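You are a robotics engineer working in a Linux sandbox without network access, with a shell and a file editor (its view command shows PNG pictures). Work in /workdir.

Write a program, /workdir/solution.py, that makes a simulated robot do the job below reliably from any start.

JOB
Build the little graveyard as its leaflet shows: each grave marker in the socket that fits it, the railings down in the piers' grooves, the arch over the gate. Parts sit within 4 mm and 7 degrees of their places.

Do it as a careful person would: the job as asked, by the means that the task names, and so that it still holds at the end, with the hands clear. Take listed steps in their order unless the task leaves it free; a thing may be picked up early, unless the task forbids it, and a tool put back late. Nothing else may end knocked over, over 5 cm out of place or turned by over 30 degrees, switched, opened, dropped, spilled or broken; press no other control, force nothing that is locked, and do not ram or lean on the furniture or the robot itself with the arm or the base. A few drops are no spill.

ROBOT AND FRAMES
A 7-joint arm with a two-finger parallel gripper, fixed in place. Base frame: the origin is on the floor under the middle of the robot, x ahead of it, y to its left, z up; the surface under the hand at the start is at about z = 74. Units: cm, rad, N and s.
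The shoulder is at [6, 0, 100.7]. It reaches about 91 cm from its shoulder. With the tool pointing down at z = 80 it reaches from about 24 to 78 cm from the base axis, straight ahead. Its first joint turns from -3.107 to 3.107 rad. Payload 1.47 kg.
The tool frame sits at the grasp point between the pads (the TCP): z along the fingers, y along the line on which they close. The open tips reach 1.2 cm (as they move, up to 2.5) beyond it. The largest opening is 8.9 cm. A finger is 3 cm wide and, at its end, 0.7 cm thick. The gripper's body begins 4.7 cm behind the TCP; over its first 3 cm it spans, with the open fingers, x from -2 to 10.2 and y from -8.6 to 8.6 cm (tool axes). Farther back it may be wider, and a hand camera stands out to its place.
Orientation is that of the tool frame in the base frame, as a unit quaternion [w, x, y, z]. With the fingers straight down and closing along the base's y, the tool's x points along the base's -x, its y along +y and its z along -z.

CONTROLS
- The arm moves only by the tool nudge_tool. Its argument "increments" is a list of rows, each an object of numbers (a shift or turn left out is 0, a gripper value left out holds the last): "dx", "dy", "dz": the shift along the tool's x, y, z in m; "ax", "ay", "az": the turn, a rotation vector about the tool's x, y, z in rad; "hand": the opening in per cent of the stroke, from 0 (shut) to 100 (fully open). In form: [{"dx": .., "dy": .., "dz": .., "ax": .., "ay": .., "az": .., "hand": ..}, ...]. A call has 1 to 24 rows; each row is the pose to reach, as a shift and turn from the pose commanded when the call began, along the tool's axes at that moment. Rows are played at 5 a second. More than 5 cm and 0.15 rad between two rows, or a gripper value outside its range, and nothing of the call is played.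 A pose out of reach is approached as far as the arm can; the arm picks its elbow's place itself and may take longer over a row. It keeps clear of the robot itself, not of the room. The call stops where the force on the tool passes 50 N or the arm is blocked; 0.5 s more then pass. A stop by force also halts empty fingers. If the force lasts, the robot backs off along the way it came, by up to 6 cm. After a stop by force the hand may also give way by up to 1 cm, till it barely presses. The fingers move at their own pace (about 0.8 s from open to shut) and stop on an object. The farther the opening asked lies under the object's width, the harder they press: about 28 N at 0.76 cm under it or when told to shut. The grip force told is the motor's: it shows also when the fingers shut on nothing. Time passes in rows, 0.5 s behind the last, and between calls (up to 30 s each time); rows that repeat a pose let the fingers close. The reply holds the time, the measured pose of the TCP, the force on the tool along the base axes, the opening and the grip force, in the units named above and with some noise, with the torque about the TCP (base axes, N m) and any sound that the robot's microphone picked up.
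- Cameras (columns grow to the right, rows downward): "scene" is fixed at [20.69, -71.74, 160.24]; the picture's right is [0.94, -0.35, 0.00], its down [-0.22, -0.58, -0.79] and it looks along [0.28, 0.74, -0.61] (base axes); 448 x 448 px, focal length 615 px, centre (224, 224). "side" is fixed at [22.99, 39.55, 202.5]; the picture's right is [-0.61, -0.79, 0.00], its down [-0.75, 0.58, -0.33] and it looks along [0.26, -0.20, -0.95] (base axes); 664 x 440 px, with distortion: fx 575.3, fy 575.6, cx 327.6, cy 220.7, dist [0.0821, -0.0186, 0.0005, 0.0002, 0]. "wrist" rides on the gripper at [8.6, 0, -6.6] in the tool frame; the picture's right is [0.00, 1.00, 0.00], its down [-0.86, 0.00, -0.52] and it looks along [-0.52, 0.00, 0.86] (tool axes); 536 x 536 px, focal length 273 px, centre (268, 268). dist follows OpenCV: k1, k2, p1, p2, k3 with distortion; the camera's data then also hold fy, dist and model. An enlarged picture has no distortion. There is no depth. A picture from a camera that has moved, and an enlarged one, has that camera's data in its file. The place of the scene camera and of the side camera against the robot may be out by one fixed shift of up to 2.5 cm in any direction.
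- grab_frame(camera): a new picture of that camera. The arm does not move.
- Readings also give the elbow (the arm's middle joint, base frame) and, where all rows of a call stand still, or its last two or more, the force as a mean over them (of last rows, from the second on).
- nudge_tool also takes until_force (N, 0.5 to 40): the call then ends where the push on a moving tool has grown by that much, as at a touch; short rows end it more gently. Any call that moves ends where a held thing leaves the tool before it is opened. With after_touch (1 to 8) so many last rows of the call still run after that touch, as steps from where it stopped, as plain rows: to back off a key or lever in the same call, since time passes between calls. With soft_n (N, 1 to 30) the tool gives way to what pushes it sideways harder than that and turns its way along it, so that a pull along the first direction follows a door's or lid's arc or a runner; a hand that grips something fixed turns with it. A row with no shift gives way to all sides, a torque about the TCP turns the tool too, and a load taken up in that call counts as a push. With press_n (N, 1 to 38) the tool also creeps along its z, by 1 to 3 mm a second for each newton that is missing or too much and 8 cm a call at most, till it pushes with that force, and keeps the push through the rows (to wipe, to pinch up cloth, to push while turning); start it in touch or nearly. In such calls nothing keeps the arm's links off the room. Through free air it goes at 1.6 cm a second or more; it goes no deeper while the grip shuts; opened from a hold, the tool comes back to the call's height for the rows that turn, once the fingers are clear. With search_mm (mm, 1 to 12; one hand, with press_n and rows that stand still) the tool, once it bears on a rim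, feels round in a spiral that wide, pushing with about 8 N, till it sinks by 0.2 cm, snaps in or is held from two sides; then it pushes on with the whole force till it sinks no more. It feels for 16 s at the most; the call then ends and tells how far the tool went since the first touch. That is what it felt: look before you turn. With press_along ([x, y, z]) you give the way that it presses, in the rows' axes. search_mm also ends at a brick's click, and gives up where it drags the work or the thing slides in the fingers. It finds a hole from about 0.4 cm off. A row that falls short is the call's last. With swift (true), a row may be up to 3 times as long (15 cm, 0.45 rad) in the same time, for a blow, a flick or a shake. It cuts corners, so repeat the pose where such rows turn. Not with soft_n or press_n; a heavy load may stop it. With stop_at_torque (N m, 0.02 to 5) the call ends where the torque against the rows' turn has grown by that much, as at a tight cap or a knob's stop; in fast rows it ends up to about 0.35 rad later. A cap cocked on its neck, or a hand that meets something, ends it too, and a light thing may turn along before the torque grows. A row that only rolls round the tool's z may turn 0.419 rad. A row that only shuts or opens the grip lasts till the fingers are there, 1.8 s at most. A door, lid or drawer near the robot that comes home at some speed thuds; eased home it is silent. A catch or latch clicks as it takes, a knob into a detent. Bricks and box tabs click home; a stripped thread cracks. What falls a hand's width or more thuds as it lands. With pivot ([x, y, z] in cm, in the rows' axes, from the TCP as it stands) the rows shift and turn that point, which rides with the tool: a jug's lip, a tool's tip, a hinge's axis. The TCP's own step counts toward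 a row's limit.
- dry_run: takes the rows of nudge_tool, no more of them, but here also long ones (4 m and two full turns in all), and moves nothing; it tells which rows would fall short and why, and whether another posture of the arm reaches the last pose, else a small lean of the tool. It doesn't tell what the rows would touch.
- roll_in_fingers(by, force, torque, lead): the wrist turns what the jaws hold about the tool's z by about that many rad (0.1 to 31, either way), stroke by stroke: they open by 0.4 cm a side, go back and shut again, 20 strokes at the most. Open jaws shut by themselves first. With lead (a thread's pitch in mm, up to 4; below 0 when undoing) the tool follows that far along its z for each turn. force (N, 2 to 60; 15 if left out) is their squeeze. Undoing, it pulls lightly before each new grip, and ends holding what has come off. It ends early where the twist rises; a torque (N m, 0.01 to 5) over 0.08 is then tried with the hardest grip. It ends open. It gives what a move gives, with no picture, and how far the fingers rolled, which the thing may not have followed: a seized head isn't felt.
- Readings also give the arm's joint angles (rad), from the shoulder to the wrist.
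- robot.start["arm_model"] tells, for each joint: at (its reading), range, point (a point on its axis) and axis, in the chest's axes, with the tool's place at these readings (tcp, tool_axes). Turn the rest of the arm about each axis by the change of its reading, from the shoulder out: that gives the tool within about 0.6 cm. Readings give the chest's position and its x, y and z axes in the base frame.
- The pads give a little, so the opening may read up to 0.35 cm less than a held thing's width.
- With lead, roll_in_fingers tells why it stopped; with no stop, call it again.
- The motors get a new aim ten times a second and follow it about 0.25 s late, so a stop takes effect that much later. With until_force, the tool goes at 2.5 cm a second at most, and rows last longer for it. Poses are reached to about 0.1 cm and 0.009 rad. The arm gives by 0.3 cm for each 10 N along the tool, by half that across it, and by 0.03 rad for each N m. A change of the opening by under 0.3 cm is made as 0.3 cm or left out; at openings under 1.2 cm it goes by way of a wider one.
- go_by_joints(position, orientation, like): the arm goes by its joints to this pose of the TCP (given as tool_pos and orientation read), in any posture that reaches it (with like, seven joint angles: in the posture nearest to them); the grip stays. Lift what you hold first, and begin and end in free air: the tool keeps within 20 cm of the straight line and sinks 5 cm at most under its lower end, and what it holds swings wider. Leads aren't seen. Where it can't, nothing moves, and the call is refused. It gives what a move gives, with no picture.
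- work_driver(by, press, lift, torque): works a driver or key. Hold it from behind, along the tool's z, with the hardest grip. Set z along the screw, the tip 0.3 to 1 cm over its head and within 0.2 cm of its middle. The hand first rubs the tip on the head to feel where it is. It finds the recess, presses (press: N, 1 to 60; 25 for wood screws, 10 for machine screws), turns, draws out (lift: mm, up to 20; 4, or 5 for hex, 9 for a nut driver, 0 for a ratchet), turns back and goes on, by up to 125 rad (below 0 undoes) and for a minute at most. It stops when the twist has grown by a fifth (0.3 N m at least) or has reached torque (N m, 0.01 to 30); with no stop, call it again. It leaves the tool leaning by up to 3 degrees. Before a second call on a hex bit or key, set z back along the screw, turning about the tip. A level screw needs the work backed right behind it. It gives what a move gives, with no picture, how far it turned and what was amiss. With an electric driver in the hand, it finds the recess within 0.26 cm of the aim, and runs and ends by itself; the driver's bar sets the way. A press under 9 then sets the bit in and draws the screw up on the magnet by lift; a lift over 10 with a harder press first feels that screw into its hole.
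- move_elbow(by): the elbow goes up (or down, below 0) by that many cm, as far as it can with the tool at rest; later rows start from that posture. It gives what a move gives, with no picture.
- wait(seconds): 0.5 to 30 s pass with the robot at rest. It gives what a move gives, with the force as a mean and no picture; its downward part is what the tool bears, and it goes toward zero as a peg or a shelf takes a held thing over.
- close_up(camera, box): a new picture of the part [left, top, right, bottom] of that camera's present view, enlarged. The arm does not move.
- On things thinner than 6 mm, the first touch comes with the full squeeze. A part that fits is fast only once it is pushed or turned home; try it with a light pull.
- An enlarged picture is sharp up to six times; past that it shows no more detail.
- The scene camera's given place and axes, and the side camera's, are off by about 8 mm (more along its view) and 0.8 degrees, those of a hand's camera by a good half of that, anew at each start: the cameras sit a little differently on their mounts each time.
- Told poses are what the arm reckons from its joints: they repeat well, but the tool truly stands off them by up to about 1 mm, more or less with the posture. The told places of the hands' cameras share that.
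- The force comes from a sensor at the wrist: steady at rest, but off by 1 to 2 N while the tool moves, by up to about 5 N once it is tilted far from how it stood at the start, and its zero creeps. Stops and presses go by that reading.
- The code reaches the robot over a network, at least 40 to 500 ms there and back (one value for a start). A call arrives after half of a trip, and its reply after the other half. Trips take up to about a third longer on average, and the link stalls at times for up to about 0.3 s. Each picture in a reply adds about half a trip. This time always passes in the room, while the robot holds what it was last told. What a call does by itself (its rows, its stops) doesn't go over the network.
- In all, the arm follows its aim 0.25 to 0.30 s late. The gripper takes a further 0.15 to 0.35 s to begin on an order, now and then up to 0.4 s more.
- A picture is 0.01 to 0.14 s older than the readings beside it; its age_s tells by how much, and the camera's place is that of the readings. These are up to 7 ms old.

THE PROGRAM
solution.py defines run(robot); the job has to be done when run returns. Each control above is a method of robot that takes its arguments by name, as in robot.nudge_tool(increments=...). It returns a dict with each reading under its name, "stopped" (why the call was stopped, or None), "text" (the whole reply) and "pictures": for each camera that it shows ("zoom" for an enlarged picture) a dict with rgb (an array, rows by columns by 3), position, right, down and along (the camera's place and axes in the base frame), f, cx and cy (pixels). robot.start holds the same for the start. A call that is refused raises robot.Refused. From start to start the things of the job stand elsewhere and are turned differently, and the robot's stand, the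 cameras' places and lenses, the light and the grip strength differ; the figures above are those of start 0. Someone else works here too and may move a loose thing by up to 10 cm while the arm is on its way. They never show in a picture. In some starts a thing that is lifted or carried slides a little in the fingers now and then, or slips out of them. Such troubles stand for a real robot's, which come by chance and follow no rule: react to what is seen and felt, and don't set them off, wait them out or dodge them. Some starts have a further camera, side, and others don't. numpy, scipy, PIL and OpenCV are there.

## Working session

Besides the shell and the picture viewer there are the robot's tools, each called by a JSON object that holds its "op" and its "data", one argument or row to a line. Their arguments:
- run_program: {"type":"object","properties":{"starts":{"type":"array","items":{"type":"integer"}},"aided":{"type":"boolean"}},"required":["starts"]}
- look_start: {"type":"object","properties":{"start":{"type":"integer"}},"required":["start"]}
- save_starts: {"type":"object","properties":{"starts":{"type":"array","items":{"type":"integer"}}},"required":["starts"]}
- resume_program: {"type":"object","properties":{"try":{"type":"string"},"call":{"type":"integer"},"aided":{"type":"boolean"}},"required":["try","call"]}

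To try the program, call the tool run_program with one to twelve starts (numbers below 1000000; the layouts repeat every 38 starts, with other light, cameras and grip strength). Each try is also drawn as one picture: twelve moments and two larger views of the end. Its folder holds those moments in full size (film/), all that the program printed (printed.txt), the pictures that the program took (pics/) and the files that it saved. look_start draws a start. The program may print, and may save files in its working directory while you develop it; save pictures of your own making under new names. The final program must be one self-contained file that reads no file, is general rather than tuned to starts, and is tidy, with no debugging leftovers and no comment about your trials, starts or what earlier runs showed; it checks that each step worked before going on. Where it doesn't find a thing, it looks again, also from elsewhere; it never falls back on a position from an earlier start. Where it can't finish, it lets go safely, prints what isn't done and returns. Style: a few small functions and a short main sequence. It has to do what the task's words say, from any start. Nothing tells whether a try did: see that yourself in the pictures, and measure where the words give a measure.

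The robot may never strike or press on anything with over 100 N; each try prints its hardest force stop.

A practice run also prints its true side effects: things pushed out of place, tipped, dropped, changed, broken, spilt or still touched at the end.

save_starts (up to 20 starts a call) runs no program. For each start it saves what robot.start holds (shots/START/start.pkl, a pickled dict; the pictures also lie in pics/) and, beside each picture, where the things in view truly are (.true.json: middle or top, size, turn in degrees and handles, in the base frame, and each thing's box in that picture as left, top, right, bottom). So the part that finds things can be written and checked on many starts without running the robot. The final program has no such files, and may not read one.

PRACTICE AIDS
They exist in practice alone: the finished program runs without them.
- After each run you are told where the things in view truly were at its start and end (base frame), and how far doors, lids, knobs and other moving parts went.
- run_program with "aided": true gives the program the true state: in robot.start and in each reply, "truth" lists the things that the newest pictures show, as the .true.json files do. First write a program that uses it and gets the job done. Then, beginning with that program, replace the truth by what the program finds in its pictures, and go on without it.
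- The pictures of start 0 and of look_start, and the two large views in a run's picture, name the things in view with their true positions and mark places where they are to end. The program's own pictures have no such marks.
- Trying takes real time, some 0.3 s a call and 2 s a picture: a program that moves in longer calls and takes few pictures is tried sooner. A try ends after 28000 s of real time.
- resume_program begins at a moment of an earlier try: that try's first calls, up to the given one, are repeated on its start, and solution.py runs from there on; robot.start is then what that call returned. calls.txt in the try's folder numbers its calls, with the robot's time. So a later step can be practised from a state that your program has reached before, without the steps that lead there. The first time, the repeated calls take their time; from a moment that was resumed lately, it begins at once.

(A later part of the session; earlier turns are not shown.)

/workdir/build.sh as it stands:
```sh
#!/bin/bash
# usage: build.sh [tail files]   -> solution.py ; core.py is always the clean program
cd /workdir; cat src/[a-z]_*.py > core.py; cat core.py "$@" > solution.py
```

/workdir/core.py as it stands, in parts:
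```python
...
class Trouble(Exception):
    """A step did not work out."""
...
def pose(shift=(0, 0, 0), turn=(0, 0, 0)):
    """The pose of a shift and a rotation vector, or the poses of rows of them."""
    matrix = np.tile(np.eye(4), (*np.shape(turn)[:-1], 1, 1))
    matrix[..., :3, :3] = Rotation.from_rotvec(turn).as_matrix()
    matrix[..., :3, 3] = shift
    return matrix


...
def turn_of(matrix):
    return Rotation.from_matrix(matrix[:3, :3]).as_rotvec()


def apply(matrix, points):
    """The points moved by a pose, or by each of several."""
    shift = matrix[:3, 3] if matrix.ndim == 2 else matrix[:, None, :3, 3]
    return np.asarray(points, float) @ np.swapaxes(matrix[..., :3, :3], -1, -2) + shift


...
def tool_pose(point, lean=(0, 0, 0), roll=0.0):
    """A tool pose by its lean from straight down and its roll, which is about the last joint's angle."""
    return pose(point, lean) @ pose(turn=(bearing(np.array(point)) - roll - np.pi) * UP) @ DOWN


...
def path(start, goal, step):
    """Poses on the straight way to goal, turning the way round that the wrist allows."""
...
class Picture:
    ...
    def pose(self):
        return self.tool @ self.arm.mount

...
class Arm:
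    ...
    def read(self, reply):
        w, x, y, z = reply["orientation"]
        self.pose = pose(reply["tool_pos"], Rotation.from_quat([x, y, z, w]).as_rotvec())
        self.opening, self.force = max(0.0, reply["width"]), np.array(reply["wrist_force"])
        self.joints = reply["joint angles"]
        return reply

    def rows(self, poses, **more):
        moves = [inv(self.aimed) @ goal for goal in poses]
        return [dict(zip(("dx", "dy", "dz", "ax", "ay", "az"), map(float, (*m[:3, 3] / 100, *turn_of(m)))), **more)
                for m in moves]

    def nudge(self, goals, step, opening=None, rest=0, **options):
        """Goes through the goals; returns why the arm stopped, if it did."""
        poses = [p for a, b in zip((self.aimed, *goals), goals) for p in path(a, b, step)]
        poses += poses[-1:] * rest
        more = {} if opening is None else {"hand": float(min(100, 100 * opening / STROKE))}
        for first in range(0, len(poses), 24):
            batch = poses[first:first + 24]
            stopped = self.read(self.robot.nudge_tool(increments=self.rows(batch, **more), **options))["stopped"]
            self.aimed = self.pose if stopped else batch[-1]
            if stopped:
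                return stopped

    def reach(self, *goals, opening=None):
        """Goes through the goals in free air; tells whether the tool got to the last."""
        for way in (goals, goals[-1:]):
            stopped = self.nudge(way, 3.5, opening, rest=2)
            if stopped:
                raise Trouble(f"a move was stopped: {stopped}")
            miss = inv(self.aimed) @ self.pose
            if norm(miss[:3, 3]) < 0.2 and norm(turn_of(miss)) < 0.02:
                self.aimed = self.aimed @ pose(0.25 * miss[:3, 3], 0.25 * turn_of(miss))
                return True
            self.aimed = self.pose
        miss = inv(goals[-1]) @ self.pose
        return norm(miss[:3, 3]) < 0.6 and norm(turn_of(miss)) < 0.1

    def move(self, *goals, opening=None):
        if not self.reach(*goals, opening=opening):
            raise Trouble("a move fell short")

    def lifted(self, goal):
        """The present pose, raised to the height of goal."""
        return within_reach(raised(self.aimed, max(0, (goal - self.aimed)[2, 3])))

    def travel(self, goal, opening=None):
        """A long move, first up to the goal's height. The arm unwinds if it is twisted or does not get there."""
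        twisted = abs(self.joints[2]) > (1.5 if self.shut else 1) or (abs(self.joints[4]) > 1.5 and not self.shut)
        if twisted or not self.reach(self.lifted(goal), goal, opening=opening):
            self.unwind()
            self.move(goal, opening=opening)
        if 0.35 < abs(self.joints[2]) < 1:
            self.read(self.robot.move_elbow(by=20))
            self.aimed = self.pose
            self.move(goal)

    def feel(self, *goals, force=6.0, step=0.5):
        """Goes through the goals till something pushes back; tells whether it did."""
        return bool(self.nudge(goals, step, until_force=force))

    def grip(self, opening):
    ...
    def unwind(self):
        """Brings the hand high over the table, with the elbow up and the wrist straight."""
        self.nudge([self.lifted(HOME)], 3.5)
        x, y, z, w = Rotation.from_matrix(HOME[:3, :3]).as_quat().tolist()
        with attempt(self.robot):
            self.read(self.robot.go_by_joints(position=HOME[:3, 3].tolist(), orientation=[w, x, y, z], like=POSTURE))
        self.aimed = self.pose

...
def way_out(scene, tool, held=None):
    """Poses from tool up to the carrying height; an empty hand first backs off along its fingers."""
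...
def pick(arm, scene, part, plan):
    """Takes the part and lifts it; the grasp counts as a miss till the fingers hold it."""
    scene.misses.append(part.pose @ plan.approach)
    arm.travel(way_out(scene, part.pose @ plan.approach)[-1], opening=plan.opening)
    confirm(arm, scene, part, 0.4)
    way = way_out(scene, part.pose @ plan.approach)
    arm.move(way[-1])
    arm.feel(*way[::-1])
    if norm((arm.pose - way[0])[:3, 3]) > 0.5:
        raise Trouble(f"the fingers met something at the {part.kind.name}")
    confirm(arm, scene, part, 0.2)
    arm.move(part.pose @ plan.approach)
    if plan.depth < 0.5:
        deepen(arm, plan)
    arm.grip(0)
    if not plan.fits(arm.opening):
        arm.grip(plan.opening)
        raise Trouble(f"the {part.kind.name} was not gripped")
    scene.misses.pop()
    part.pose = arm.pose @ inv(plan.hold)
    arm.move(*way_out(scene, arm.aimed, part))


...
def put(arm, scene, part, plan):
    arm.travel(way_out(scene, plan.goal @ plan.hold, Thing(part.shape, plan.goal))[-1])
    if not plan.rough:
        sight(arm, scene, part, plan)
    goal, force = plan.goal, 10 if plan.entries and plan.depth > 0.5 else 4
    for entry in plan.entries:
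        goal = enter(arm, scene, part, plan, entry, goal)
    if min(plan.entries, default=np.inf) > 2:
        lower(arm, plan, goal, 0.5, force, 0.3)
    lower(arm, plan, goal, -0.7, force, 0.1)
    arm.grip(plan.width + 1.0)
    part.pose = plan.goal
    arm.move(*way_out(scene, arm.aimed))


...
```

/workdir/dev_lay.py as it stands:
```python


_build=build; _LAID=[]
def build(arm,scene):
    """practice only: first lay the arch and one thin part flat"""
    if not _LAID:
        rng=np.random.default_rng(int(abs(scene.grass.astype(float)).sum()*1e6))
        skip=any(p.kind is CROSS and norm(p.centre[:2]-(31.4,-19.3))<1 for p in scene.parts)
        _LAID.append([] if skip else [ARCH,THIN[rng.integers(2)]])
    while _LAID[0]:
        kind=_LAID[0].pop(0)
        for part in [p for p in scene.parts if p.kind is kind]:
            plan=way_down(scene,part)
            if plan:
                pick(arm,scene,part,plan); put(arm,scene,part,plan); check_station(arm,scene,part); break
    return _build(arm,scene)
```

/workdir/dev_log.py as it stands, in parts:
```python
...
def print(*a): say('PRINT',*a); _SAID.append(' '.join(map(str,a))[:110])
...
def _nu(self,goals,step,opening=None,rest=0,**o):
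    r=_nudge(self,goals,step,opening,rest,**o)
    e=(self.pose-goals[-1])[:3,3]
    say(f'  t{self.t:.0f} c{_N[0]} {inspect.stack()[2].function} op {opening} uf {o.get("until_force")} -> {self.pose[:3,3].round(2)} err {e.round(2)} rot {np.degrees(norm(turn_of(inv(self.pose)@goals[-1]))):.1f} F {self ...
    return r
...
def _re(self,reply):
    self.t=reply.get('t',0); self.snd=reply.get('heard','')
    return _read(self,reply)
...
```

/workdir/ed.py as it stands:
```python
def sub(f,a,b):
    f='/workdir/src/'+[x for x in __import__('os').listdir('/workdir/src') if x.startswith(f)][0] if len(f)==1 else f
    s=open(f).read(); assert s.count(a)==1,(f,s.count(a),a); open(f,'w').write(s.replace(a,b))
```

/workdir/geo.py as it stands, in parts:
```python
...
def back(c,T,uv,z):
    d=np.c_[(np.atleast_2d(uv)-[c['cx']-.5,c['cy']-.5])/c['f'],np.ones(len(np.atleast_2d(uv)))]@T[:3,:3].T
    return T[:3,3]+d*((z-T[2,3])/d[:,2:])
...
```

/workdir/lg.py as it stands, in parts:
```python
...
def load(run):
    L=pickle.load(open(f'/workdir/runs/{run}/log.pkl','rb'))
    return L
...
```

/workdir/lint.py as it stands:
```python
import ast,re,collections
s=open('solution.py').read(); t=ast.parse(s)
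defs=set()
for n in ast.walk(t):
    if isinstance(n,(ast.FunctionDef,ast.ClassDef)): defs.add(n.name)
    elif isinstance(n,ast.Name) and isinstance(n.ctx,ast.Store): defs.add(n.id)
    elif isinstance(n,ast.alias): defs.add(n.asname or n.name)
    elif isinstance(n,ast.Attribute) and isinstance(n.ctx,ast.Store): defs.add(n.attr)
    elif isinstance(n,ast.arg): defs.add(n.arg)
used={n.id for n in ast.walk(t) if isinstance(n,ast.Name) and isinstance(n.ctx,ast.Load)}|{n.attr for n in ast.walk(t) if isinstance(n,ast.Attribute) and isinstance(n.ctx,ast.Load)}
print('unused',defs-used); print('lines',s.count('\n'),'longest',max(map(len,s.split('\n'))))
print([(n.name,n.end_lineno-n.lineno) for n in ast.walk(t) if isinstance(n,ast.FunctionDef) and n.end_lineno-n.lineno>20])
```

```bash
cd /workdir && grep -v "^joint\|^elbow\|^chest\|^ft_\|^width\|^grasp" runs/024_start58/printed.txt | sed "s/'truth'.*//" | cut -c1-900
```

```text
{'stopped': None, 'text': "t: 619.9\ntool_pos: [33.5, -0.84, 80.47]\norientation: [0.335, -0.396, 0.84, 0.158]\nwrist_force: [0.2, -0.4, -0.3]\nft_torque: [0.07, -0.01, 0.02]\nwidth: 2.56\ngrasp_force: 0.0\njoint angles: [-1.044, -0.372, 0.613, 3.002, 1.438, 0.951, 0.609]\nelbow: [5.31, 7.3, 129.61]\njoints allow a turn about the tool's z of: [1.222, -3.665]\nchest position: [0.0, 0.01, 100.72]\nchest axes: [[1.0, 0.0, 0.0], [0.0, 1.0, 0.0], [0.0, 0.0, 1.0]]", 't': 619.9, 'tool_pos': [33.5, -0.84, 80.47], 'orientation': [0.335, -0.396, 0.84, 0.158], 'wrist_force': [0.2, -0.4, -0.3], 'ft_torque': [0.07, -0.01, 0.02], 'width': 2.56, 'grasp_force': 0.0, 'joint angles': [-1.044, -0.372, 0.613, 3.002, 1.438, 0.951, 0.609], 'elbow': [5.31, 7.3, 129.61], "joints allow a turn about the tool's z of": [1.222, -3.665], 'chest position': [0.0, 0.01, 100.72], 'chest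 axes': [[1.0, 0.0, 0.0], [0.0, 1.0
DRY {'stopped': None, 'text': 'every row is in reach', 'every row is in reach': '', 
GOAL [33.5  -0.84 77.47] 7 t: 622.0
tool_pos: [33.5, -0.84, 77.45]
orientation: [0.335, -0.396, 0.84, 0.158]
wrist_force: [0.3, -0.2, -0.4]
DRY {'stopped': None, 'text': 'every row is in reach', 'every row is in reach': '', 
GOAL [33.5  -0.84 87.45] 3 t: 623.3
tool_pos: [33.52, -0.81, 87.44]
orientation: [0.335, -0.394, 0.842, 0.155]
wrist_force: [0.2, -0.3, -0.6]
DRY {'stopped': None, 'text': 'every row is in reach', 'every row is in reach': '', 
GOAL [46.37 15.08 93.47] 24 t: 629.4
tool_pos: [46.34, 15.19, 93.48]
orientation: [-0.125, 0.987, -0.013, 0.101]
wrist_force: [0.0, 0.0, -0.3]
```

```bash
cd /workdir && cat > dev_short.py <<'EOF'


def run(robot):
    s = robot.start
    print([ (j.get('range')) for j in s.get('arm_model', {}).get('joints', [])] if isinstance(s.get('arm_model'), dict) else s.get('arm_model'))
    w, x, y, z = s["orientation"]
    now = pose(s["tool_pos"], Rotation.from_quat([x, y, z, w]).as_rotvec())
    def go(goals, step, **o):
        nonlocal now
        ps = [p for a, b in zip((now, *goals), goals) for p in path(a, b, step)][:24]
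        R = [dict(zip(("dx", "dy", "dz", "ax", "ay", "az"), map(float, (*(inv(now) @ p)[:3, 3] / 100, *turn_of(inv(now) @ p))))) for p in ps]
        d = robot.dry_run(increments=R)
        print('DRY', d['text'])
        r = robot.nudge_tool(increments=R, **o)
        print('GOAL', ps[-1][:3, 3].round(2), len(ps), r['stopped'], '|', r['text'], [k for k in r])
        w, x, y, z = r["orientation"]
        now = pose(r["tool_pos"], Rotation.from_quat([x, y, z, w]).as_rotvec())
    top = now
    go([pose((0, 0, -10)) @ top, pose((2.4, 2.9, -14)) @ top], 0.5, until_force=6)
    go([pose((0, 0, -10)) @ top, pose((2.4, 2.9, -14)) @ top][1:], 0.5, until_force=6)
    go([pose((0, 0, -10)) @ top, top], 1.5)
    go([tool_pose((56, 27, 98), (0, 0, 0), -1.0)], 3.5)
EOF
./build.sh dev_short.py
```

```text
(no output)
```

{"op": "resume_program", "data": {
  "try": "023_start58",
  "call": 249
}}

```text
start 58: the program ran to its end; ended at 625 s after 8 calls; force stops 0; side effects: none; picture: runs/025_start58/film.png
truly, at the start (base frame, cm): short corner pier middle [51.3, 17.5, 79.0], turned -90.0 degrees; tall gate pier middle [60.8, 25.5, 80.3], turned 0.0 degrees; tall gate pier middle [60.3, -21.5, 80.3], turned -90.0 degrees; short corner pier middle [51.8, 25.0, 79.0], turned 0.0 degrees; fence railing middle [69.3, 18.5, 77.4], turned -90.0 degrees; fence railing middle [69.3, 6.5, 77.4], turned -90.0 degrees; graveyard gate middle [69.3, -4.5, 78.6], turned -90.0 degrees; gate arch middle [71.9, -14.0, 78.0], turned 25.0 degrees; round headstone middle [64.2, -26.1, 78.3], turned 10.0 degrees; pointed obelisk middle [60.9, 13.4, 79.8], turned 149.0 degrees; grave cross middle [38.6, 4.6, 78.1], turned -34.0 degrees
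truly, at the end (base frame, cm): short corner pier middle [51.3, 17.5, 79.0], turned -90.0 degrees; tall gate pier middle [60.8, 25.5, 80.3], turned 0.0 degrees; tall gate pier middle [60.3, -21.5, 80.3], turned -90.0 degrees; short corner pier middle [51.8, 25.0, 79.0], turned 0.0 degrees; fence railing middle [69.3, 18.5, 77.4], turned -90.0 degrees; fence railing middle [69.3, 6.5, 77.4], turned -90.0 degrees; graveyard gate middle [37.9, -5.5, 74.2], turned 180.0 degrees; gate arch middle [71.9, -14.0, 78.0], turned 25.0 degrees; round headstone middle [64.2, -26.1, 78.3], turned 10.0 degrees; pointed obelisk middle [60.9, 13.4, 79.8], turned 149.0 degrees; grave cross middle [34.3, 0.2, 74.7], turned -40.0 degrees; graveyard ground middle [55.8, -3.0, 76.2], turned -90.0 degrees; little graveyard board middle [61.8, -3.0, 75.0], turned -90.0 degrees
ow: [9.12, 1.09, 130.28]
joints allow a turn about the tool's z of: [2.618, -3.316]
chest position: [0.0, 0.01, 100.72]
chest axes: [[1.0, 0.0, 0.0], [0.0, 1.0, 0.0], [0.0, 0.0, 1.0]] ['stopped', 'text', 't', 'tool_pos', 'orientation', 'wrist_force', 'ft_torque', 'width', 'grasp_force', 'joint angles', 'elbow', "joints allow a turn about the tool's z of", 'chest position', 'chest axes', 'pictures']
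DRY would fall short: row 11 (row 11: the arm would meet the robot's body; short by 1.4 cm and 0.0 rad; another posture of the arm reaches the last pose)
GOAL [31.47 -3.26 90.92] 11 None | t: 624.2
tool_pos: [31.51, -3.23, 89.46]
orientation: [0.335, -0.396, 0.841, 0.155]
wrist_force: [0.2, -0.1, -0.5]
ft_torque: [0.06, -0.02, 0.0]
width: 2.56
grasp_force: 0.1
joint angles: [-0.998, -0.782, 0.269, 2.993, 1.007, 1.265, 0.941]
elbow: [-2.11, 15.09, 125.02]
out of reach, approached as far as the arm can: row 11 (row 11: the arm would meet the robot's body; short by 1.4 cm and 0.0 rad)
joints allow a turn about the tool's z of: [0.0, -0.175]
chest position: [0.0, 0.01, 100.72]
chest axes: [[1.0, 0.0, 0.0], [0.0, 1.0, 0.0], [0.0, 0.0, 1.0]] ['stopped', 'text', 't', 'tool_pos', 'orientation', 'wrist_force', 'ft_torque', 'width', 'grasp_force', 'joint angles', 'elbow', 'out of reach, approached as far as the arm can', "joints allow a turn about the tool's z of", 'chest position', 'chest axes', 'pictures']
DRY would fall short: row 1, 2, 3, 4, 5, 6, 7, 8, 9, 10, 11, 12, 13, 14, 15, 16, 17, 18, 19, 20, 21 (row 1: the arm would meet the robot's body; short by 0.8 cm and 0.087 rad; another posture of the arm reaches the last pose)
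GOAL [45.5  14.04 94.34] 24 None | t: 625.2
tool_pos: [31.54, -3.13, 89.44]
orientation: [0.335, -0.401, 0.839, 0.151]
wrist_force: [0.4, -0.2, -0.2]
ft_torque: [0.04, 0.02, 0.02]
width: 2.56
grasp_force: 0.0
joint angles: [-0.991, -0.791, 0.272, 2.997, 1.011, 1.262, 0.935]
elbow: [-2.29, 15.2, 124.9]
out of reach, approached as far as the arm can: row 1 (row 1: the arm would meet the robot's body; short by 0.8 cm and 0.087 rad)
joints allow a turn about the tool's z of: [0.0, -0.175]
chest position: [0.0, 0.01, 100.72]
chest axes: [[1.0, 0.0, 0.0], [0.0, 1.0, 0.0], [0.0, 0.0, 1.0]] ['stopped', 'text', 't', 'tool_pos', 'orientation', 'wrist_force', 'ft_torque', 'width', 'grasp_force', 'joint angles', 'elbow', 'out of reach, approached as far as the arm can', "joints allow a turn about the tool's z of", 'chest position', 'chest axes', 'pictures']
```

```bash
cd /workdir && grep -v "^ft_\|^width\|^grasp\|^chest pos\|^wrist_f\|^orient" runs/025_start58/printed.txt | sed "s/\['stopped.*//" | cut -c1-2500; grep -n "arm_model" *.py | head
```

```text
[]
DRY every row is in reach
GOAL [32.12 -2.47 79.83] 24 None | t: 618.5
tool_pos: [32.11, -2.46, 79.87]
joint angles: [-1.133, -0.342, 0.592, 3.004, 1.37, 0.967, 0.55]
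elbow: [6.2, 6.39, 129.78]
joints allow a turn about the tool's z of: [0.873, -3.491]
chest axes: [[1.0, 0.0, 0.0], [0.0, 1.0, -0.0001], [0.0, 0.0001, 1.0]] 
DRY every row is in reach
GOAL [33.87 -0.36 76.92] 9 None | t: 621.0
tool_pos: [33.84, -0.35, 76.93]
joint angles: [-1.077, -0.122, 0.682, 2.955, 1.576, 0.792, 0.415]
elbow: [9.12, 1.09, 130.28]
joints allow a turn about the tool's z of: [2.618, -3.316]
chest axes: [[1.0, 0.0, 0.0], [0.0, 1.0, 0.0], [0.0, 0.0, 1.0]] 
DRY would fall short: row 11 (row 11: the arm would meet the robot's body; short by 1.4 cm and 0.0 rad; another posture of the arm reaches the last pose)
GOAL [31.47 -3.26 90.92] 11 None | t: 624.2
tool_pos: [31.51, -3.23, 89.46]
joint angles: [-0.998, -0.782, 0.269, 2.993, 1.007, 1.265, 0.941]
elbow: [-2.11, 15.09, 125.02]
out of reach, approached as far as the arm can: row 11 (row 11: the arm would meet the robot's body; short by 1.4 cm and 0.0 rad)
joints allow a turn about the tool's z of: [0.0, -0.175]
chest axes: [[1.0, 0.0, 0.0], [0.0, 1.0, 0.0], [0.0, 0.0, 1.0]] 
DRY would fall short: row 1, 2, 3, 4, 5, 6, 7, 8, 9, 10, 11, 12, 13, 14, 15, 16, 17, 18, 19, 20, 21 (row 1: the arm would meet the robot's body; short by 0.8 cm and 0.087 rad; another posture of the arm reaches the last pose)
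GOAL [45.5  14.04 94.34] 24 None | t: 625.2
tool_pos: [31.54, -3.13, 89.44]
joint angles: [-0.991, -0.791, 0.272, 2.997, 1.011, 1.262, 0.935]
elbow: [-2.29, 15.2, 124.9]
out of reach, approached as far as the arm can: row 1 (row 1: the arm would meet the robot's body; short by 0.8 cm and 0.087 rad)
joints allow a turn about the tool's z of: [0.0, -0.175]
chest axes: [[1.0, 0.0, 0.0], [0.0, 1.0, 0.0], [0.0, 0.0, 1.0]] 
dev_short.py:5:    print([ (j.get('range')) for j in s.get('arm_model', {}).get('joints', [])] if isinstance(s.get('arm_model'), dict) else s.get('arm_model'))
solution.py:1359:    print([ (j.get('range')) for j in s.get('arm_model', {}).get('joints', [])] if isinstance(s.get('arm_model'), dict) else s.get('arm_model'))
t26.py:14:for j in s['arm_model']['joints'] if 'joints' in s['arm_model'] else [s['arm_model']]: print(j)
```

```bash
cd /workdir && python3 -c "
import pickle
s=pickle.load(open('shots/0/start.pkl','rb'))
import pprint; pprint.pprint(s['arm_model'])
print(s['text'])
"; cat src/g_find.py
```

```text
{'at': [0.5777, 0.0281, 0.048, 1.91114, -0.00175, 1.20236, -2.51607],
 'axis': [[0.0, 0.0, 1.0],
          [-0.5461, 0.8377, 0.0],
          [0.0236, 0.0154, 0.9996],
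          [-0.5857, 0.8105, 0.0014],
          [0.7558, 0.5468, -0.3602],
          [-0.5862, 0.8101, -0.0003],
          [0.0002, -0.0003, -1.0]],
 'point': [[6.0, 0.0, 0.0],
           [6.0, 0.0, 0.0],
           [6.69, 0.45, 29.29],
           [10.94, 3.52, 29.14],
           [39.1, 23.88, 24.03],
           [39.1, 23.88, 24.03],
           [45.26, 28.33, 14.33]],
 'range': [[-3.05433, 3.05433],
           [-2.02458, 2.05949],
           [-3.05433, 3.05433],
           [-0.05236, 3.15905],
           [-3.05433, 3.05433],
           [-1.65806, 3.10669],
           [-3.05433, 3.05433]],
 'slides': [False, False, False, False, False, False, False],
 'tcp': [45.26, 28.33, -0.65],
 'tool_axes': [[-1.0, -0.0009, -0.0002],
               [-0.0009, 1.0, -0.0003],
               [0.0002, -0.0003, -1.0]]}
t: 0.0
tool_pos: [45.27, 28.33, 100.06]
orientation: [0.0, -0.001, 1.0, 0.0]
wrist_force: [0.0, 0.0, 0.0]
ft_torque: [0.0, 0.0, 0.0]
width: 8.88
grasp_force: 0.1
joint angles: [0.578, 0.028, 0.049, 1.911, -0.002, 1.203, -2.517]
elbow: [10.9, 3.5, 129.79]
chest position: [0.0, -0.0, 100.7]
chest axes: [[1.0, 0.0, 0.0], [0.0, 1.0, 0.0], [0.0, 0.0, 1.0]]
# ---------------------------------------------------------------- finding the ground and the parts

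GROUND_HEIGHT = 74 - TABLE_TOP
CORNER, CELL, CELLS = np.array([-42, -28, TABLE_TOP + 0.2]), 0.4, (210, 128, 26)
CALIBRATION = [(-17, 32, 1.6), (-17, 32, -1.6), (0, 24, -1.6, (0.3, 0, 0)), (0, 24, 0, (0, -0.3, 0)), (0, 32, 0),
               (0, 24, 1.6, (0.3, -0.2, 0)), (17, 32, 1.6), (17, 32, -1.6)]


def grass_patch(picture):
    """The largest patch of grass colour: its pose as the ground's, its two sides and its tints."""
    purple, warmth, _ = np.moveaxis(picture.tints, -1, 0)
    mask = ((purple + warmth < 0.04) & (purple - warmth < -0.5) & (warmth > 0.1)).astype(np.uint8)
    mask = cv2.morphologyEx(mask, cv2.MORPH_OPEN, np.ones((5, 5)))
    patches = cv2.findContours(mask, cv2.RETR_EXTERNAL, cv2.CHAIN_APPROX_SIMPLE)[0]
    if not patches:
        raise Trouble("no grass shows")
    rays, eye = picture.rays(max(patches, key=cv2.contourArea)[:, 0]), picture.pose[:3, 3]
    points = eye + rays * (GROUND_HEIGHT - eye[2]) / np.minimum(rays[:, 2:], -0.2)
    middle, sides, angle = cv2.minAreaRect(points[:, :2].astype(np.float32))
    yaw = np.radians(angle + 90 * (sides[0] < sides[1]))
    return upright(*middle, GROUND_HEIGHT, yaw), sorted(sides), np.median(picture.tints[mask > 0], axis=0)


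def spot_ground(arm, direction):
    """Looks for the ground in that direction from the robot; returns it and its tints."""
    target = np.array([56 * np.cos(direction), 56 * np.sin(direction), GROUND_HEIGHT])
    for distance in (44, 36):
        arm.travel(viewpoint(target, distance, 0), STROKE)
        picture = arm.look()
        place, sides, grass = grass_patch(picture)
        target = place[:3, 3]
    if not np.allclose(sides, (16, 26), rtol=0.2):
        raise Trouble("the ground does not show")
    ways = [Thing(GROUND, place @ upright(0, 0, 0, yaw)) for yaw in (0, np.pi)]
    moves = grid(x=(1, 0.1), y=(1, 0.1), z=(2, 0.5), c=(0.03, 0.015))
    return max(ways, key=lambda way: scan(way, [picture], [], place, moves, 0.1)), grass


def calibrate(arm, ground):
    """Measures the ground from all sides, and with it where the camera sits on the hand."""
    views, start, mount = [], ground.pose, arm.mount
    for x, *view in CALIBRATION:
        arm.travel(viewpoint(apply(start, (x, 0, 0)), *view))
        picture, seen = arm.look(ground.corners), replace(ground)
        scan(seen, [picture], [], start, grid(x=(2.8, 0.2), y=(2.8, 0.2), z=(1.2, 0.4)), 0.15)
        if min(fit([seen], [picture], [], seen.pose, (1, 1, 1, 0.02, 0.02, 0.03), reach) for reach in (0.4, 0.15)) > 0.7:
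            views.append((picture, picture.project(seen.corners)))

    def misses(change):
        ground.pose, arm.mount = start @ upright(*change[:4]), mount @ pose(change[4:7], change[7:])
        pixels = [picture.project(ground.corners) - corners for picture, corners in views]
        return np.r_[np.ravel(pixels), change[4:7] / 0.5, change[7:] / 0.01]

    if len(views) < 6 or misses(least_squares(misses, np.zeros(10), loss="soft_l1").x).std() > 3:
        arm.mount = mount
        raise Trouble("the ground could not be measured")


def find_ground(arm):
    """The scene, still without its parts; None if the ground shows nowhere."""
    for direction in (0, 0.5, -0.5, 1.1, -1.1, 0):
        with attempt(arm.robot):
            arm.unwind()
            ground, grass = spot_ground(arm, direction)
            calibrate(arm, ground)
            return Scene(ground, grass, [], [])


def coloured(scene, kind, pictures, points, others):
    """For each point, the share of the pictures that show it in the kind's colour."""
    low, high = np.moveaxis(kind.colour, 2, 0)[:, :, None] + scene.grass
    votes, views = np.zeros((2, len(points)))
    for picture in pictures:
        shown = picture.shows(points, others)
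        u, v = picture.project(points[shown]).round().astype(int).T
        votes[shown] += ((picture.tints[v, u] > low) & (picture.tints[v, u] < high)).all(2).any(0)
        views += shown
    return votes / np.maximum(views, 3.5)


def colour_field(scene, kind, pictures):
    """For each cell of the space over the table, how much it stands out in the kind's colour."""
    def shares(cells):
        points = apply(scene.ground.pose, CORNER + CELL * cells)
        share = coloured(scene, kind, pictures, points, None)
        share[share > 0.2] = coloured(scene, kind, pictures, points[share > 0.2], scene.things())
        return share

    field = in_chunks(shares, np.indices(CELLS, np.int16).reshape(3, -1).T, 15000).reshape(CELLS)
    return np.maximum(0, field - ndimage.uniform_filter(field, (25, 25, 1)))


def spots(scene, field):
    """The places where the field is densest."""
    peaks = ndimage.gaussian_filter(field ** 2, 2)
    peaks -= ndimage.gaussian_filter(peaks, (8, 8, 0))
    cells = np.argwhere(peaks == ndimage.maximum_filter(peaks, (13, 13, 51)))
    return apply(scene.ground.pose, CORNER + CELL * cells[np.argsort(-peaks[tuple(cells.T)])[:6]])


def guesses(scene, kind, field, spot):
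    """Parts near spot that fill cells of their colour and leave those round them empty."""
    def flaw(places):
        cells = (apply(inv(scene.ground.pose) @ places, kind.shape.probes.reshape(-1, 3)) - CORNER) / CELL
        inside, outside = np.split(ndimage.map_coordinates(field, cells.T, order=1), 2)
        return outside.mean(0) - inside.mean(0)

    places = pose(RANDOM.normal(spot, 1.3, (10000, 3)), Rotation.random(10000, RANDOM).as_rotvec())
    places = places @ pose(-kind.shape.centre)
    places = places[np.argsort(in_chunks(flaw, places))[:80]]
    for size in (0.8, 0.5, 0.3, 0.2):
        places = np.array([moved[flaw(moved).argmin()] for moved in places[:, None] @ jitter(kind.shape, size, 100)])
    parts = []
    for place in places[np.argsort(flaw(places))]:
        if len(parts) < 24 and not any(part.sits_at(place, 0.8) for part in parts):
            parts.append(Part(kind.shape, place, kind))
    return parts


def measure(scene, part, pictures, searches, spread):
    """Fits a part to the pictures; tells from 0 to 1 how well its outline and its colour show."""
    others = scene.things(part)
    share = lay(part, pictures, others, pose(part.centre), searches, spread, 0.09)
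    inside, outside = [coloured(scene, part.kind, pictures, points, others).mean()
                       for points in apply(part.pose, part.shape.probes)]
    return share * min(1.0, (inside - outside) / 0.35)


def sift(scene, parts, pictures):
    """Lays the guessed parts on the pictures; returns the one that shows best, and how well it does."""
    for size, keep in ((0.4, 16), (0.25, 8), (0.12, 4)):
        moves = jitter(parts[0].shape, size, 800)
        parts = sorted(parts, key=lambda part: -scan(part, pictures, scene.things(), part.pose, moves, 0.6 * size))[:keep]
    scores = [measure(scene, part, pictures, [grid()], (0.2,) * 3 + (0.06,) * 3) for part in parts]
    return parts[np.argmax(scores)], max(scores)


def likenesses(part):
    """The part as it is, rolled onto its next side, and turned end over end."""
    centre = part.shape.centre
    turns = [pose(turn=a * LENGTHWISE) @ pose(turn=c * UP) for a in (0, np.pi) for c in (0, np.pi / 2)]
    return [replace(part, pose=part.pose @ pose(centre + shift * UP) @ turn @ pose(-centre))
            for turn, shift in product(turns, (0, -0.8, 0.8))]


def examine(arm, scene, kinds, spot):
    """Looks closely at a spot from four sides; a part of those kinds that shows there joins the scene."""
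    pictures = []
    for roll in np.array([2.1, 0.7, -0.7, -2.1]) * np.copysign(1, arm.joints[6]):
        arm.travel(viewpoint(spot, 30, roll))
        pictures.append(arm.look(spot[None], 7.5))
    field = colour_field(scene, kinds[0], pictures)
    rough = [sift(scene, guesses(scene, kind, field, spot), pictures)[0] for kind in kinds]
    part, score = max((sift(scene, likenesses(part), pictures) for part in rough), key=lambda found: found[1])
    if score > 0.52:
        scene.parts.append(part)


def search(arm, scene, kind, pictures):
    """Examines the spots at which the pictures hint at a part of that kind, while one is lacking."""
    field = colour_field(scene, kind, pictures)
    for spot in spots(scene, field):
        if not scene.lacks(kind):
            break
        part, score = sift(scene, guesses(scene, kind, field, spot), pictures)
        if score > 0.25:
            alike = [other for other in KINDS if other.colour is kind.colour and scene.lacks(other)]
            examine(arm, scene, alike, part.centre)


def recognise(scene, pictures):
    """Adds to the scene the parts that stand in their places or holders."""
    searches, spread = [grid(), raised(grid(z=(0.7, 0.1)), 1.1)], (0.1, 0.1, 0.05, 0.02, 0.02, 0.03)
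    for kind in KINDS:
        for place in scene.places(kind) + scene.holders(kind):
            part = Part(kind.shape, place, kind)
            if scene.lacks(kind) and all(norm(part.centre - other.centre) > 1.5 for other in scene.parts):
                if measure(scene, part, pictures, searches, spread) > 0.35:
                    scene.parts.append(part)


def overview(arm, scene, y, rolls):
    """Pictures of a strip of the table along the ground."""
    pictures = []
    for number, x in enumerate((-21, 0, 21)):
        for roll in rolls[::-1] if number % 2 else rolls:
            arm.travel(viewpoint(scene.at(x, y, BOARD_TOP)[:3, 3], 35, roll), STROKE)
            pictures.append(arm.look())
    return pictures


def survey(arm, scene):
    """The scene with all its parts found anew. Looks from more sides while one is lacking."""
    scene, pictures = replace(scene, parts=[]), []
    for strip in ((3, (-1.5, 0, 1.5)), (-14, (-0.8, 0.8)), (14, (-2.2, 2.2))):
        pictures += overview(arm, scene, *strip)
        if fit([replace(scene.ground)], pictures, [], scene.ground.pose, (0.02,) * 3 + (0.001,) * 3, 0.2) < 0.35:
            print("the ground is not where it was")
            return find_ground(arm) or scene
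        recognise(scene, pictures)
        for kind in filter(scene.lacks, KINDS):
            search(arm, scene, kind, pictures)
        if not any(map(scene.lacks, KINDS)):
            break
    return scene
```

```bash
cd /workdir && grep -c "no way" runs/023_*/log.txt runs/022_*/log.txt; for s in 54 56 59 60; do n=$(grep -n "no way" runs/023_start$s/log.txt | head -1 | cut -d: -f1); if [ -n "$n" ]; then echo "--- $s"; sed -n "$((n-14)),$((n+8))p" runs/023_start$s/log.txt | grep -v "fit p" | cut -c1-200; fi; done
```

```text
runs/023_start54/log.txt:7
runs/023_start55/log.txt:0
runs/023_start56/log.txt:8
runs/023_start58/log.txt:0
runs/023_start59/log.txt:12
runs/023_start60/log.txt:2
runs/022_start118/log.txt:0
runs/022_start53/log.txt:0
runs/022_start54/log.txt:0
runs/022_start55/log.txt:0
runs/022_start56/log.txt:0
runs/022_start57/log.txt:0
--- 54
  t286 c92 move op None uf None -> [60.21  6.66 90.59] err [0.09 0.09 0.02] rot 0.2 F [-0.1 -0.4  0.2] w 7.88 q3567 [ 0.1  0.3 -0.8 -0.1]  
  t296 c94 pick op None uf 6.0 -> [67.21  6.61 78.36] err [ 0.12 -0.   -0.01] rot 0.2 F [-0.1 -0.5  0.3] w 7.88 q3567 [ 0.1  0.2 -1.  -0.1]  
  t298 c96 move op None uf None -> [67.3   6.59 78.39] err [ 0.17 -0.02  0.  ] rot 0.3 F [ 0.  -0.3  0.1] w 7.88 q3567 [ 0.1  0.2 -0.9 -0.1]  
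  t300 c97 deepen op None uf 3 -> [67.27  6.61 78.21] err [0.1  0.01 0.27] rot 0.2 F [-0.3 -0.5  0.6] w 7.88 q3567 [ 0.1  0.2 -0.9 -0.1] TOUCH 
  t302 c98 move op None uf None -> [67.29  6.59 78.41] err [ 0.02 -0.02 -0.04] rot 0.2 F [-0.1 -0.4  0.4] w 7.88 q3567 [ 0.1  0.2 -0.9 -0.1]  
  t305 c99 pick op 0 uf None -> [67.3   6.59 78.41] err [ 0.02 -0.02 -0.03] rot 0.1 F [ 0.1 -0.5  0.3] w 6.44 q3567 [ 0.1  0.2 -0.9 -0.1]  
  t308 c100 move op None uf None -> [67.18  6.69 91.67] err [-0.09  0.08  0.03] rot 0.1 F [-0.2 -0.4  0.3] w 6.44 q3567 [ 0.1  0.3 -0.7 -0.2]  
  t316 c102 travel op None uf None -> [42.18  1.61 91.05] err [4.41 0.99 0.09] rot 18.7 F [ 0.1  0.4 -0.6] w 6.44 q3567 [ 1.6  1.9 -1.7 -3.1]  
  t318 c103 travel op None uf None -> [41.95  1.63 90.9 ] err [ 4.18  1.01 -0.06] rot 18.5 F [-0.2  0.4 -0.7] w 6.44 q3567 [ 1.6  1.9 -1.7 -3.1]  
  t319 c104 travel op None uf None -> [41.93  1.63 91.42] err [ -0.02   0.   -14.58] rot 0.2 F [-0.2  0.6 -0.9] w 6.44 q3567 [ 1.6  1.9 -1.7 -3.1]  
PRINT it found no way there; nothing moved
  t320 c106 move op None uf None -> [41.74  1.72 91.25] err [3.97 1.1  0.29] rot 18.5 F [-0.3  0.6 -0.7] w 6.44 q3567 [ 1.6  1.9 -1.7 -3.1]  
  t322 c107 move op None uf None -> [41.54  1.66 91.28] err [3.77 1.04 0.32] rot 17.9 F [-0.2  0.4 -0.5] w 6.44 q3567 [ 1.6  1.9 -1.7 -3.1]  
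PRINT a move fell short
  t324 c108 let_go op 0 uf None -> [41.55  1.66 91.29] err [0.01 0.   0.01] rot 0.0 F [-0.2  0.5 -0.6] w 6.44 q3567 [ 1.6  1.9 -1.7 -3.1]  
  t325 c109 travel op None uf None -> [41.41  1.78 91.69] err [ -0.13   0.12 -14.31] rot 0.5 F [-0.3  0.4 -0.5] w 6.44 q3567 [ 1.6  1.9 -1.7 -3.1]  
PRINT it found no way there; nothing moved
  t327 c111 move op None uf None -> [40.57  0.77 93.  ] err [ 2.79  3.73 -5.47] rot 6.2 F [-0.4  0.7 -0.6] w 6.44 q3567 [ 1.7  1.9 -1.7 -3.1]  
  t328 c112 move op None uf None -> [39.99  0.22 93.87] err [ 2.21  3.18 -4.6 ] rot 5.0 F [-0.2  0.4 -0.7] w 6.44 q3567 [ 1.7  1.9 -1.7 -3.1]  
--- 56
  t260 c98 move op None uf None -> [59.77 -4.45 90.66] err [-0.06  0.02 -0.02] rot 0.3 F [ 0.1  1.4 -0.2] w 6.08 q3567 [-0.1  2.9  0.3 -3. ]  
  t267 c100 pick op None uf 6.0 -> [66.77 -4.44 80.83] err [ 0.02  0.02 -0.03] rot 0.4 F [ 0.4  0.9 -0.4] w 6.08 q3567 [-0.5  2.9  0.5 -2.7]  
  t269 c102 move op None uf None -> [66.72 -4.45 80.8 ] err [-0.03  0.04 -0.07] rot 0.4 F [ 0.   1.3 -0.2] w 6.08 q3567 [-0.5  2.9  0.5 -2.7]  
  t271 c103 deepen op None uf 3 -> [66.71 -4.49 80.46] err [-0.03 -0.01 -0.02] rot 0.1 F [ 0.   1.3 -0.3] w 6.08 q3567 [-0.5  2.9  0.5 -2.7]  
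  t272 c104 move op None uf None -> [66.71 -4.48 80.54] err [ 0.    0.01 -0.08] rot 0.2 F [ 0.4  1.3 -0.4] w 6.08 q3567 [-0.5  2.9  0.5 -2.7]  
  t275 c105 pick op 0 uf None -> [66.71 -4.48 80.57] err [ 0.    0.01 -0.03] rot 0.1 F [ 0.2  1.2 -0.4] w 4.68 q3567 [-0.5  2.9  0.5 -2.7]  
  t278 c106 move op None uf None -> [66.72 -4.53 93.82] err [ 0.01 -0.04 -0.03] rot 0.2 F [ 0.   1.  -0.1] w 4.68 q3567 [-0.5  2.6  0.2 -2.6]  
  t285 c108 travel op None uf None -> [41.91  0.66 91.32] err [ 4.14 -0.8   0.28] rot 19.5 F [0.6 0.6 0.2] w 4.68 q3567 [ 1.6  1.9 -1.7 -3.1]  
  t286 c109 travel op None uf None -> [41.57  0.76 91.23] err [ 3.8  -0.7   0.19] rot 19.0 F [ 0.9  0.6 -0.1] w 4.68 q3567 [ 1.6  1.9 -1.7 -3.1]  
  t287 c110 travel op None uf None -> [41.46  0.8  91.64] err [ -0.11   0.04 -14.36] rot 0.0 F [0.7 0.3 0.1] w 4.68 q3567 [ 1.6  1.9 -1.7 -3.1]  
PRINT it found no way there; nothing moved
  t288 c112 move op None uf None -> [41.24  0.87 91.55] err [ 3.47 -0.59  0.51] rot 18.4 F [0.6 0.4 0. ] w 4.68 q3567 [ 1.6  1.9 -1.7 -3.1]  
  t289 c113 move op None uf None -> [40.99  0.97 91.43] err [ 3.22 -0.49  0.39] rot 17.6 F [1.3 0.6 0.4] w 4.68 q3567 [ 1.6  1.9 -1.7 -3.1]  
PRINT a move fell short
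  t291 c114 let_go op 0 uf None -> [40.97  0.98 91.41] err [-0.02  0.01 -0.02] rot 0.0 F [0.9 0.3 0.2] w 4.68 q3567 [ 1.6  1.9 -1.7 -3.1]  
  t292 c115 travel op None uf None -> [40.84  1.07 91.81] err [ -0.15   0.1  -14.19] rot 0.5 F [ 0.7  0.3 -0.4] w 4.68 q3567 [ 1.6  1.9 -1.7 -3.1]  
PRINT it found no way there; nothing moved
  t293 c117 move op None uf None -> [40.38  0.68 92.58] err [ 2.64  3.68 -6.01] rot 6.1 F [ 0.8  0.3 -0.1] w 4.68 q3567 [ 1.7  1.9 -1.7 -3.1]  
  t294 c118 move op None uf None -> [39.93  0.24 93.22] err [ 2.19  3.24 -5.37] rot 5.1 F [ 0.5  0.3 -0.3] w 4.68 q3567 [ 1.7  1.9 -1.7 -3.1]  
--- 59
  t355 c134 move op None uf None -> [59.87  5.53 90.62] err [ 0.   -0.01 -0.02] rot 0.1 F [0.1 0.5 0.3] w 6.12 q3567 [ 0.2 -2.8  0.3  2.9]  
  t362 c136 pick op None uf 6.0 -> [66.78  5.56 80.75] err [-0.02  0.02 -0.09] rot 0.1 F [0.1 0.6 0.6] w 6.12 q3567 [ 0.5 -2.8  0.5  2.7]  
  t364 c138 move op None uf None -> [66.78  5.52 80.75] err [-0.05 -0.   -0.11] rot 0.2 F [-0.1  0.6  0.5] w 6.12 q3567 [ 0.5 -2.8  0.5  2.7]  
  t366 c139 deepen op None uf 3 -> [66.8   5.5  80.43] err [-0.01 -0.02 -0.03] rot 0.1 F [0.3 0.5 0.5] w 6.12 q3567 [ 0.5 -2.8  0.5  2.7]  
  t368 c140 move op None uf None -> [66.77  5.48 80.55] err [-0.03 -0.02 -0.04] rot 0.0 F [0.  0.5 0.5] w 6.12 q3567 [ 0.5 -2.8  0.5  2.7]  
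  t370 c141 pick op 0 uf None -> [66.77  5.48 80.54] err [-0.02 -0.01 -0.04] rot 0.0 F [0.1 0.8 0.6] w 4.68 q3567 [ 0.5 -2.8  0.5  2.7]  
  t374 c142 move op None uf None -> [66.82  5.52 93.86] err [0.03 0.02 0.  ] rot 0.0 F [0.1 0.6 0.3] w 4.68 q3567 [ 0.5 -2.6  0.2  2.6]  
  t381 c144 travel op None uf None -> [40.58 -6.22 91.23] err [2.79 1.26 0.22] rot 13.5 F [0.2 0.3 0.2] w 4.68 q3567 [-1.5 -2.  -1.7  3.1]  
  t382 c145 travel op None uf None -> [40.27 -6.35 91.13] err [2.48 1.13 0.12] rot 13.0 F [0.3 0.2 0.3] w 4.68 q3567 [-1.5 -2.  -1.7  3.1]  
  t382 c146 travel op None uf None -> [40.21 -6.37 91.55] err [ -0.06  -0.02 -14.45] rot 0.1 F [0.4 0.3 0. ] w 4.68 q3567 [-1.5 -2.  -1.7  3.1]  
PRINT it found no way there; nothing moved
  t384 c148 move op None uf None -> [39.9  -6.47 91.43] err [2.11 1.01 0.42] rot 12.5 F [0.4 0.2 0. ] w 4.68 q3567 [-1.5 -2.  -1.7  3.1]  
  t384 c149 move op None uf None -> [39.68 -6.58 91.3 ] err [1.89 0.9  0.29] rot 12.1 F [ 0.1  0.2 -0.1] w 4.68 q3567 [-1.5 -2.  -1.7  3.1]  
PRINT a move fell short
  t386 c150 let_go op 0 uf None -> [39.69 -6.57 91.3 ] err [0.01 0.01 0.  ] rot 0.1 F [0.2 0.4 0. ] w 4.68 q3567 [-1.5 -2.  -1.7  3.1]  
  t387 c151 travel op None uf None -> [39.58 -6.58 91.71] err [ -0.1    0.   -14.29] rot 0.1 F [0.2 0.2 0. ] w 4.68 q3567 [-1.5 -2.  -1.7  3.1]  
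PRINT it found no way there; nothing moved
  t388 c153 move op None uf None -> [39.26 -7.38 92.33] err [ 1.42  5.57 -6.07] rot 10.2 F [ 0.2  0.2 -0.2] w 4.68 q3567 [-1.5 -2.  -1.7  3.1]  
  t390 c154 move op None uf None -> [38.89 -8.01 92.9 ] err [ 1.05  4.94 -5.5 ] rot 9.1 F [0.3 0.5 0.1] w 4.68 q3567 [-1.6 -2.  -1.7  3.1]  
--- 60
  t273 c104 move op None uf None -> [60.12 -3.55 90.63] err [-0.01 -0.03  0.02] rot 0.4 F [0.3 0.  0. ] w 7.88 q3567 [ 0.1  3.   0.3 -3. ]  
  t282 c106 pick op None uf 6.0 -> [66.99 -3.58 78.36] err [-0.08 -0.06  0.01] rot 0.1 F [ 0.3 -0.2 -0.1] w 7.88 q3567 [-0.5  2.9  0.6 -2.7]  
  t284 c108 move op None uf None -> [67.02 -3.53 78.39] err [-0.04  0.02  0.01] rot 0.2 F [ 0.1 -0.4  0.1] w 7.88 q3567 [-0.6  2.9  0.6 -2.6]  
  t286 c109 deepen op None uf 3 -> [67.02 -3.49 78.1 ] err [-0.03  0.06  0.17] rot 0.3 F [ 0.6 -0.1  0.2] w 7.88 q3567 [-0.6  2.9  0.6 -2.6] TOUCH 
  t288 c110 move op None uf None -> [66.99 -3.53 78.36] err [-0.03 -0.04  0.02] rot 0.0 F [ 0.5 -0.2  0. ] w 7.88 q3567 [-0.6  2.9  0.6 -2.6]  
  t290 c111 pick op 0 uf None -> [67.   -3.53 78.37] err [-0.01 -0.03  0.03] rot 0.1 F [ 0.4 -0.1  0.1] w 6.45 q3567 [-0.6  2.9  0.6 -2.6]  
  t294 c112 move op None uf None -> [66.97 -3.54 91.59] err [-0.04 -0.04  0.01] rot 0.1 F [ 0.5 -0.4  0.2] w 6.45 q3567 [-0.6  2.7  0.3 -2.6]  
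  t300 c114 travel op None uf None -> [46.55 -7.96 91.07] err [8.79 1.53 0.09] rot 36.7 F [0.1 0.  0.1] w 6.45 q3567 [ 1.7  1.6 -1.6 -3.1]  
  t301 c115 travel op None uf None -> [46.4  -7.95 91.05] err [8.64 1.54 0.07] rot 36.1 F [ 0.2 -0.2  0.1] w 6.45 q3567 [ 1.7  1.6 -1.7 -3.1]  
  t302 c116 travel op None uf None -> [46.32 -7.88 91.45] err [ -0.08   0.07 -14.55] rot 0.8 F [0.  0.  0.2] w 6.45 q3567 [ 1.7  1.6 -1.6 -3.1]  
PRINT it found no way there; nothing moved
  t303 c118 move op None uf None -> [46.32 -7.88 91.45] err [8.56 1.61 0.47] rot 36.6 F [0.  0.1 0. ] w 6.45 q3567 [ 1.7  1.6 -1.6 -3.1]  
  t304 c119 move op None uf None -> [46.32 -7.88 91.45] err [8.56 1.61 0.47] rot 36.6 F [0.1 0.  0.2] w 6.45 q3567 [ 1.7  1.6 -1.6 -3.1]  
PRINT a move fell short
  t306 c120 let_go op 0 uf None -> [46.32 -7.87 91.45] err [0.   0.01 0.  ] rot 0.0 F [0.  0.1 0. ] w 6.45 q3567 [ 1.7  1.6 -1.6 -3.1]  
  t307 c121 travel op None uf None -> [46.25 -7.81 91.95] err [ -0.07   0.07 -14.05] rot 0.0 F [0.1 0.  0. ] w 6.45 q3567 [ 1.8  1.6 -1.6 -3.1]  
PRINT it found no way there; nothing moved
  t310 c123 move op None uf None -> [ 37.75 -13.07  98.94] err [-0.01 -0.05  0.04] rot 0.4 F [0.2 0.  0.2] w 6.45 q3567 [ 2.   1.9 -1.6 -3.1]  
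  t327 c126 let_go op None uf 4 -> [ 37.89 -13.02  78.2 ] err [0.13 0.   0.3 ] rot 0.3 F [ 0.4 -0.1  0.3] w 6.45 q3567 [ 1.3  1.4 -1.2 -2.6] TOUCH 
```

```bash
cd /workdir && cp -r src src_bak5 && python3 - <<'EOF'
from ed import sub
sub('e','''        """Goes through the goals; returns why the arm stopped, if it did."""''','''        """Goes through the goals as far as the arm can; returns why it was stopped, if it was."""''')
sub('e','''            stopped = self.read(self.robot.nudge_tool(increments=self.rows(batch, **more), **options))["stopped"]
            self.aimed = self.pose if stopped else batch[-1]
            if stopped:
                return stopped
''','''            reply = self.read(self.robot.nudge_tool(increments=self.rows(batch, **more), **options))
            if reply["stopped"] or "out of reach" in reply["text"] or distance(batch[-1], self.pose) > 2:
                self.aimed = self.pose
                return reply["stopped"]
            self.aimed = batch[-1]
''')
sub('e','''            stopped = self.nudge(way, 3.5, opening, rest=2)
            if stopped:
                raise Trouble(f"a move was stopped: {stopped}")
            miss = inv(self.aimed) @ self.pose
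            if norm(miss[:3, 3]) < 0.2 and norm(turn_of(miss)) < 0.02:
                self.aimed = self.aimed @ pose(0.25 * miss[:3, 3], 0.25 * turn_of(miss))
                return True
            self.aimed = self.pose
        miss = inv(goals[-1]) @ self.pose
        return norm(miss[:3, 3]) < 0.6 and norm(turn_of(miss)) < 0.1
''','''            if stopped := self.nudge(way, 3.5, opening, rest=2):
                raise Trouble(f"a move was stopped: {stopped}")
            off, miss = distance(goals[-1], self.pose), inv(self.aimed) @ self.pose
            self.aimed = self.aimed @ pose(0.25 * miss[:3, 3], 0.25 * turn_of(miss)) if off < 0.2 else self.pose
            if not 0.2 <= off < 3:
                break
        return off < 0.8
''')
sub('e','''        """A long move, first up to the goal's height. The arm unwinds if it is twisted or does not get there."""
        twisted = abs(self.joints[2]) > (1.5 if self.shut else 1) or (abs(self.joints[4]) > 1.5 and not self.shut)
        if twisted or not self.reach(self.lifted(goal), goal, opening=opening):
            self.unwind()
''','''        """A long move, first up to the goal's height; a twisted arm, or one that falls short, goes back and unwinds."""
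        start, twist = self.lifted(goal), max(abs(self.joints[2]) + 0.5, abs(self.joints[4]))
        if twist > (2 if self.shut else 1.5) or self.joints[5] < 0.3 or not self.reach(start, goal, opening=opening):
            self.reach(start)
            self.unwind()
''')
sub('e','''        """Goes through the goals till something pushes back; tells whether it did."""
        return bool(self.nudge(goals, step, until_force=force))
''','''        """Goes through the goals till something pushes back."""
        self.nudge(goals, step, until_force=force)
''')
sub('a','''def apply(matrix, points):''','''def distance(first, second):
    """How far apart two poses are; a tenth of a radian counts as 1 cm."""
    change = inv(first) @ second
    return max(norm(change[:3, 3]), 10 * norm(turn_of(change)))


def apply(matrix, points):''')
sub('h','''    arm.move(*way_out(scene, arm.aimed, part))''','''    arm.reach(*way_out(scene, arm.aimed, part))''')
sub('h','''    arm.move(*way_out(scene, arm.aimed))''','''    arm.reach(*way_out(scene, arm.aimed))''')
EOF
grep -n "distance" src/*.py | grep -v "distances"; grep -n "self.force\|arm.force" src/*.py
```

```text
src/a_geometry.py:66:def distance(first, second):
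src/c_hand.py:65:def viewpoint(target, distance, roll, lean=(0, 0, 0)):
src/c_hand.py:67:    return within_reach(tool_pose(target, lean, roll) @ pose(-CAMERA - distance * GAZE))
src/e_arm.py:35:            if reply["stopped"] or "out of reach" in reply["text"] or distance(batch[-1], self.pose) > 2:
src/e_arm.py:45:            off, miss = distance(goals[-1], self.pose), inv(self.aimed) @ self.pose
src/g_find.py:27:    for distance in (44, 36):
src/g_find.py:28:        arm.travel(viewpoint(target, distance, 0), STROKE)
src/e_arm.py:18:        self.opening, self.force = max(0.0, reply["width"]), np.array(reply["wrist_force"])
```

```bash
cd /workdir && python3 - <<'EOF'
from ed import sub
sub('a','def distance(first, second):','def apart(first, second):')
sub('e','distance(batch[-1], self.pose)','apart(batch[-1], self.pose)')
sub('e','distance(goals[-1], self.pose)','apart(goals[-1], self.pose)')
sub('e','''        self.opening, self.force = max(0.0, reply["width"]), np.array(reply["wrist_force"])
        self.joints = reply["joint angles"]
''','''        self.opening, self.joints = max(0.0, reply["width"]), reply["joint angles"]
''')
sub('/workdir/dev_log.py',"self.t=reply.get('t',0);","self.force=np.array(reply['wrist_force']); self.short=reply.get('out of reach, approached as far as the arm can',''); self.t=reply.get('t',0);")
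sub('/workdir/dev_log.py',"r or '',self.snd)","r or '',self.snd,self.short and 'SHORT '+str(self.short)[:150])")
EOF
grep -n "apart" src/*.py; ./build.sh; python3 lint.py; ./build.sh dev_log.py dev_lay.py; python3 -c "import solution"
```

```text
src/a_geometry.py:66:def apart(first, second):
src/a_geometry.py:67:    """How far apart two poses are; a tenth of a radian counts as 1 cm."""
src/e_arm.py:34:            if reply["stopped"] or "out of reach" in reply["text"] or apart(batch[-1], self.pose) > 2:
src/e_arm.py:44:            off, miss = apart(goals[-1], self.pose), inv(self.aimed) @ self.pose
unused {'_', '__init__', 'run'}
lines 1358 longest 123
[('fit', 22), ('best_plan', 25), ('match', 22)]
```

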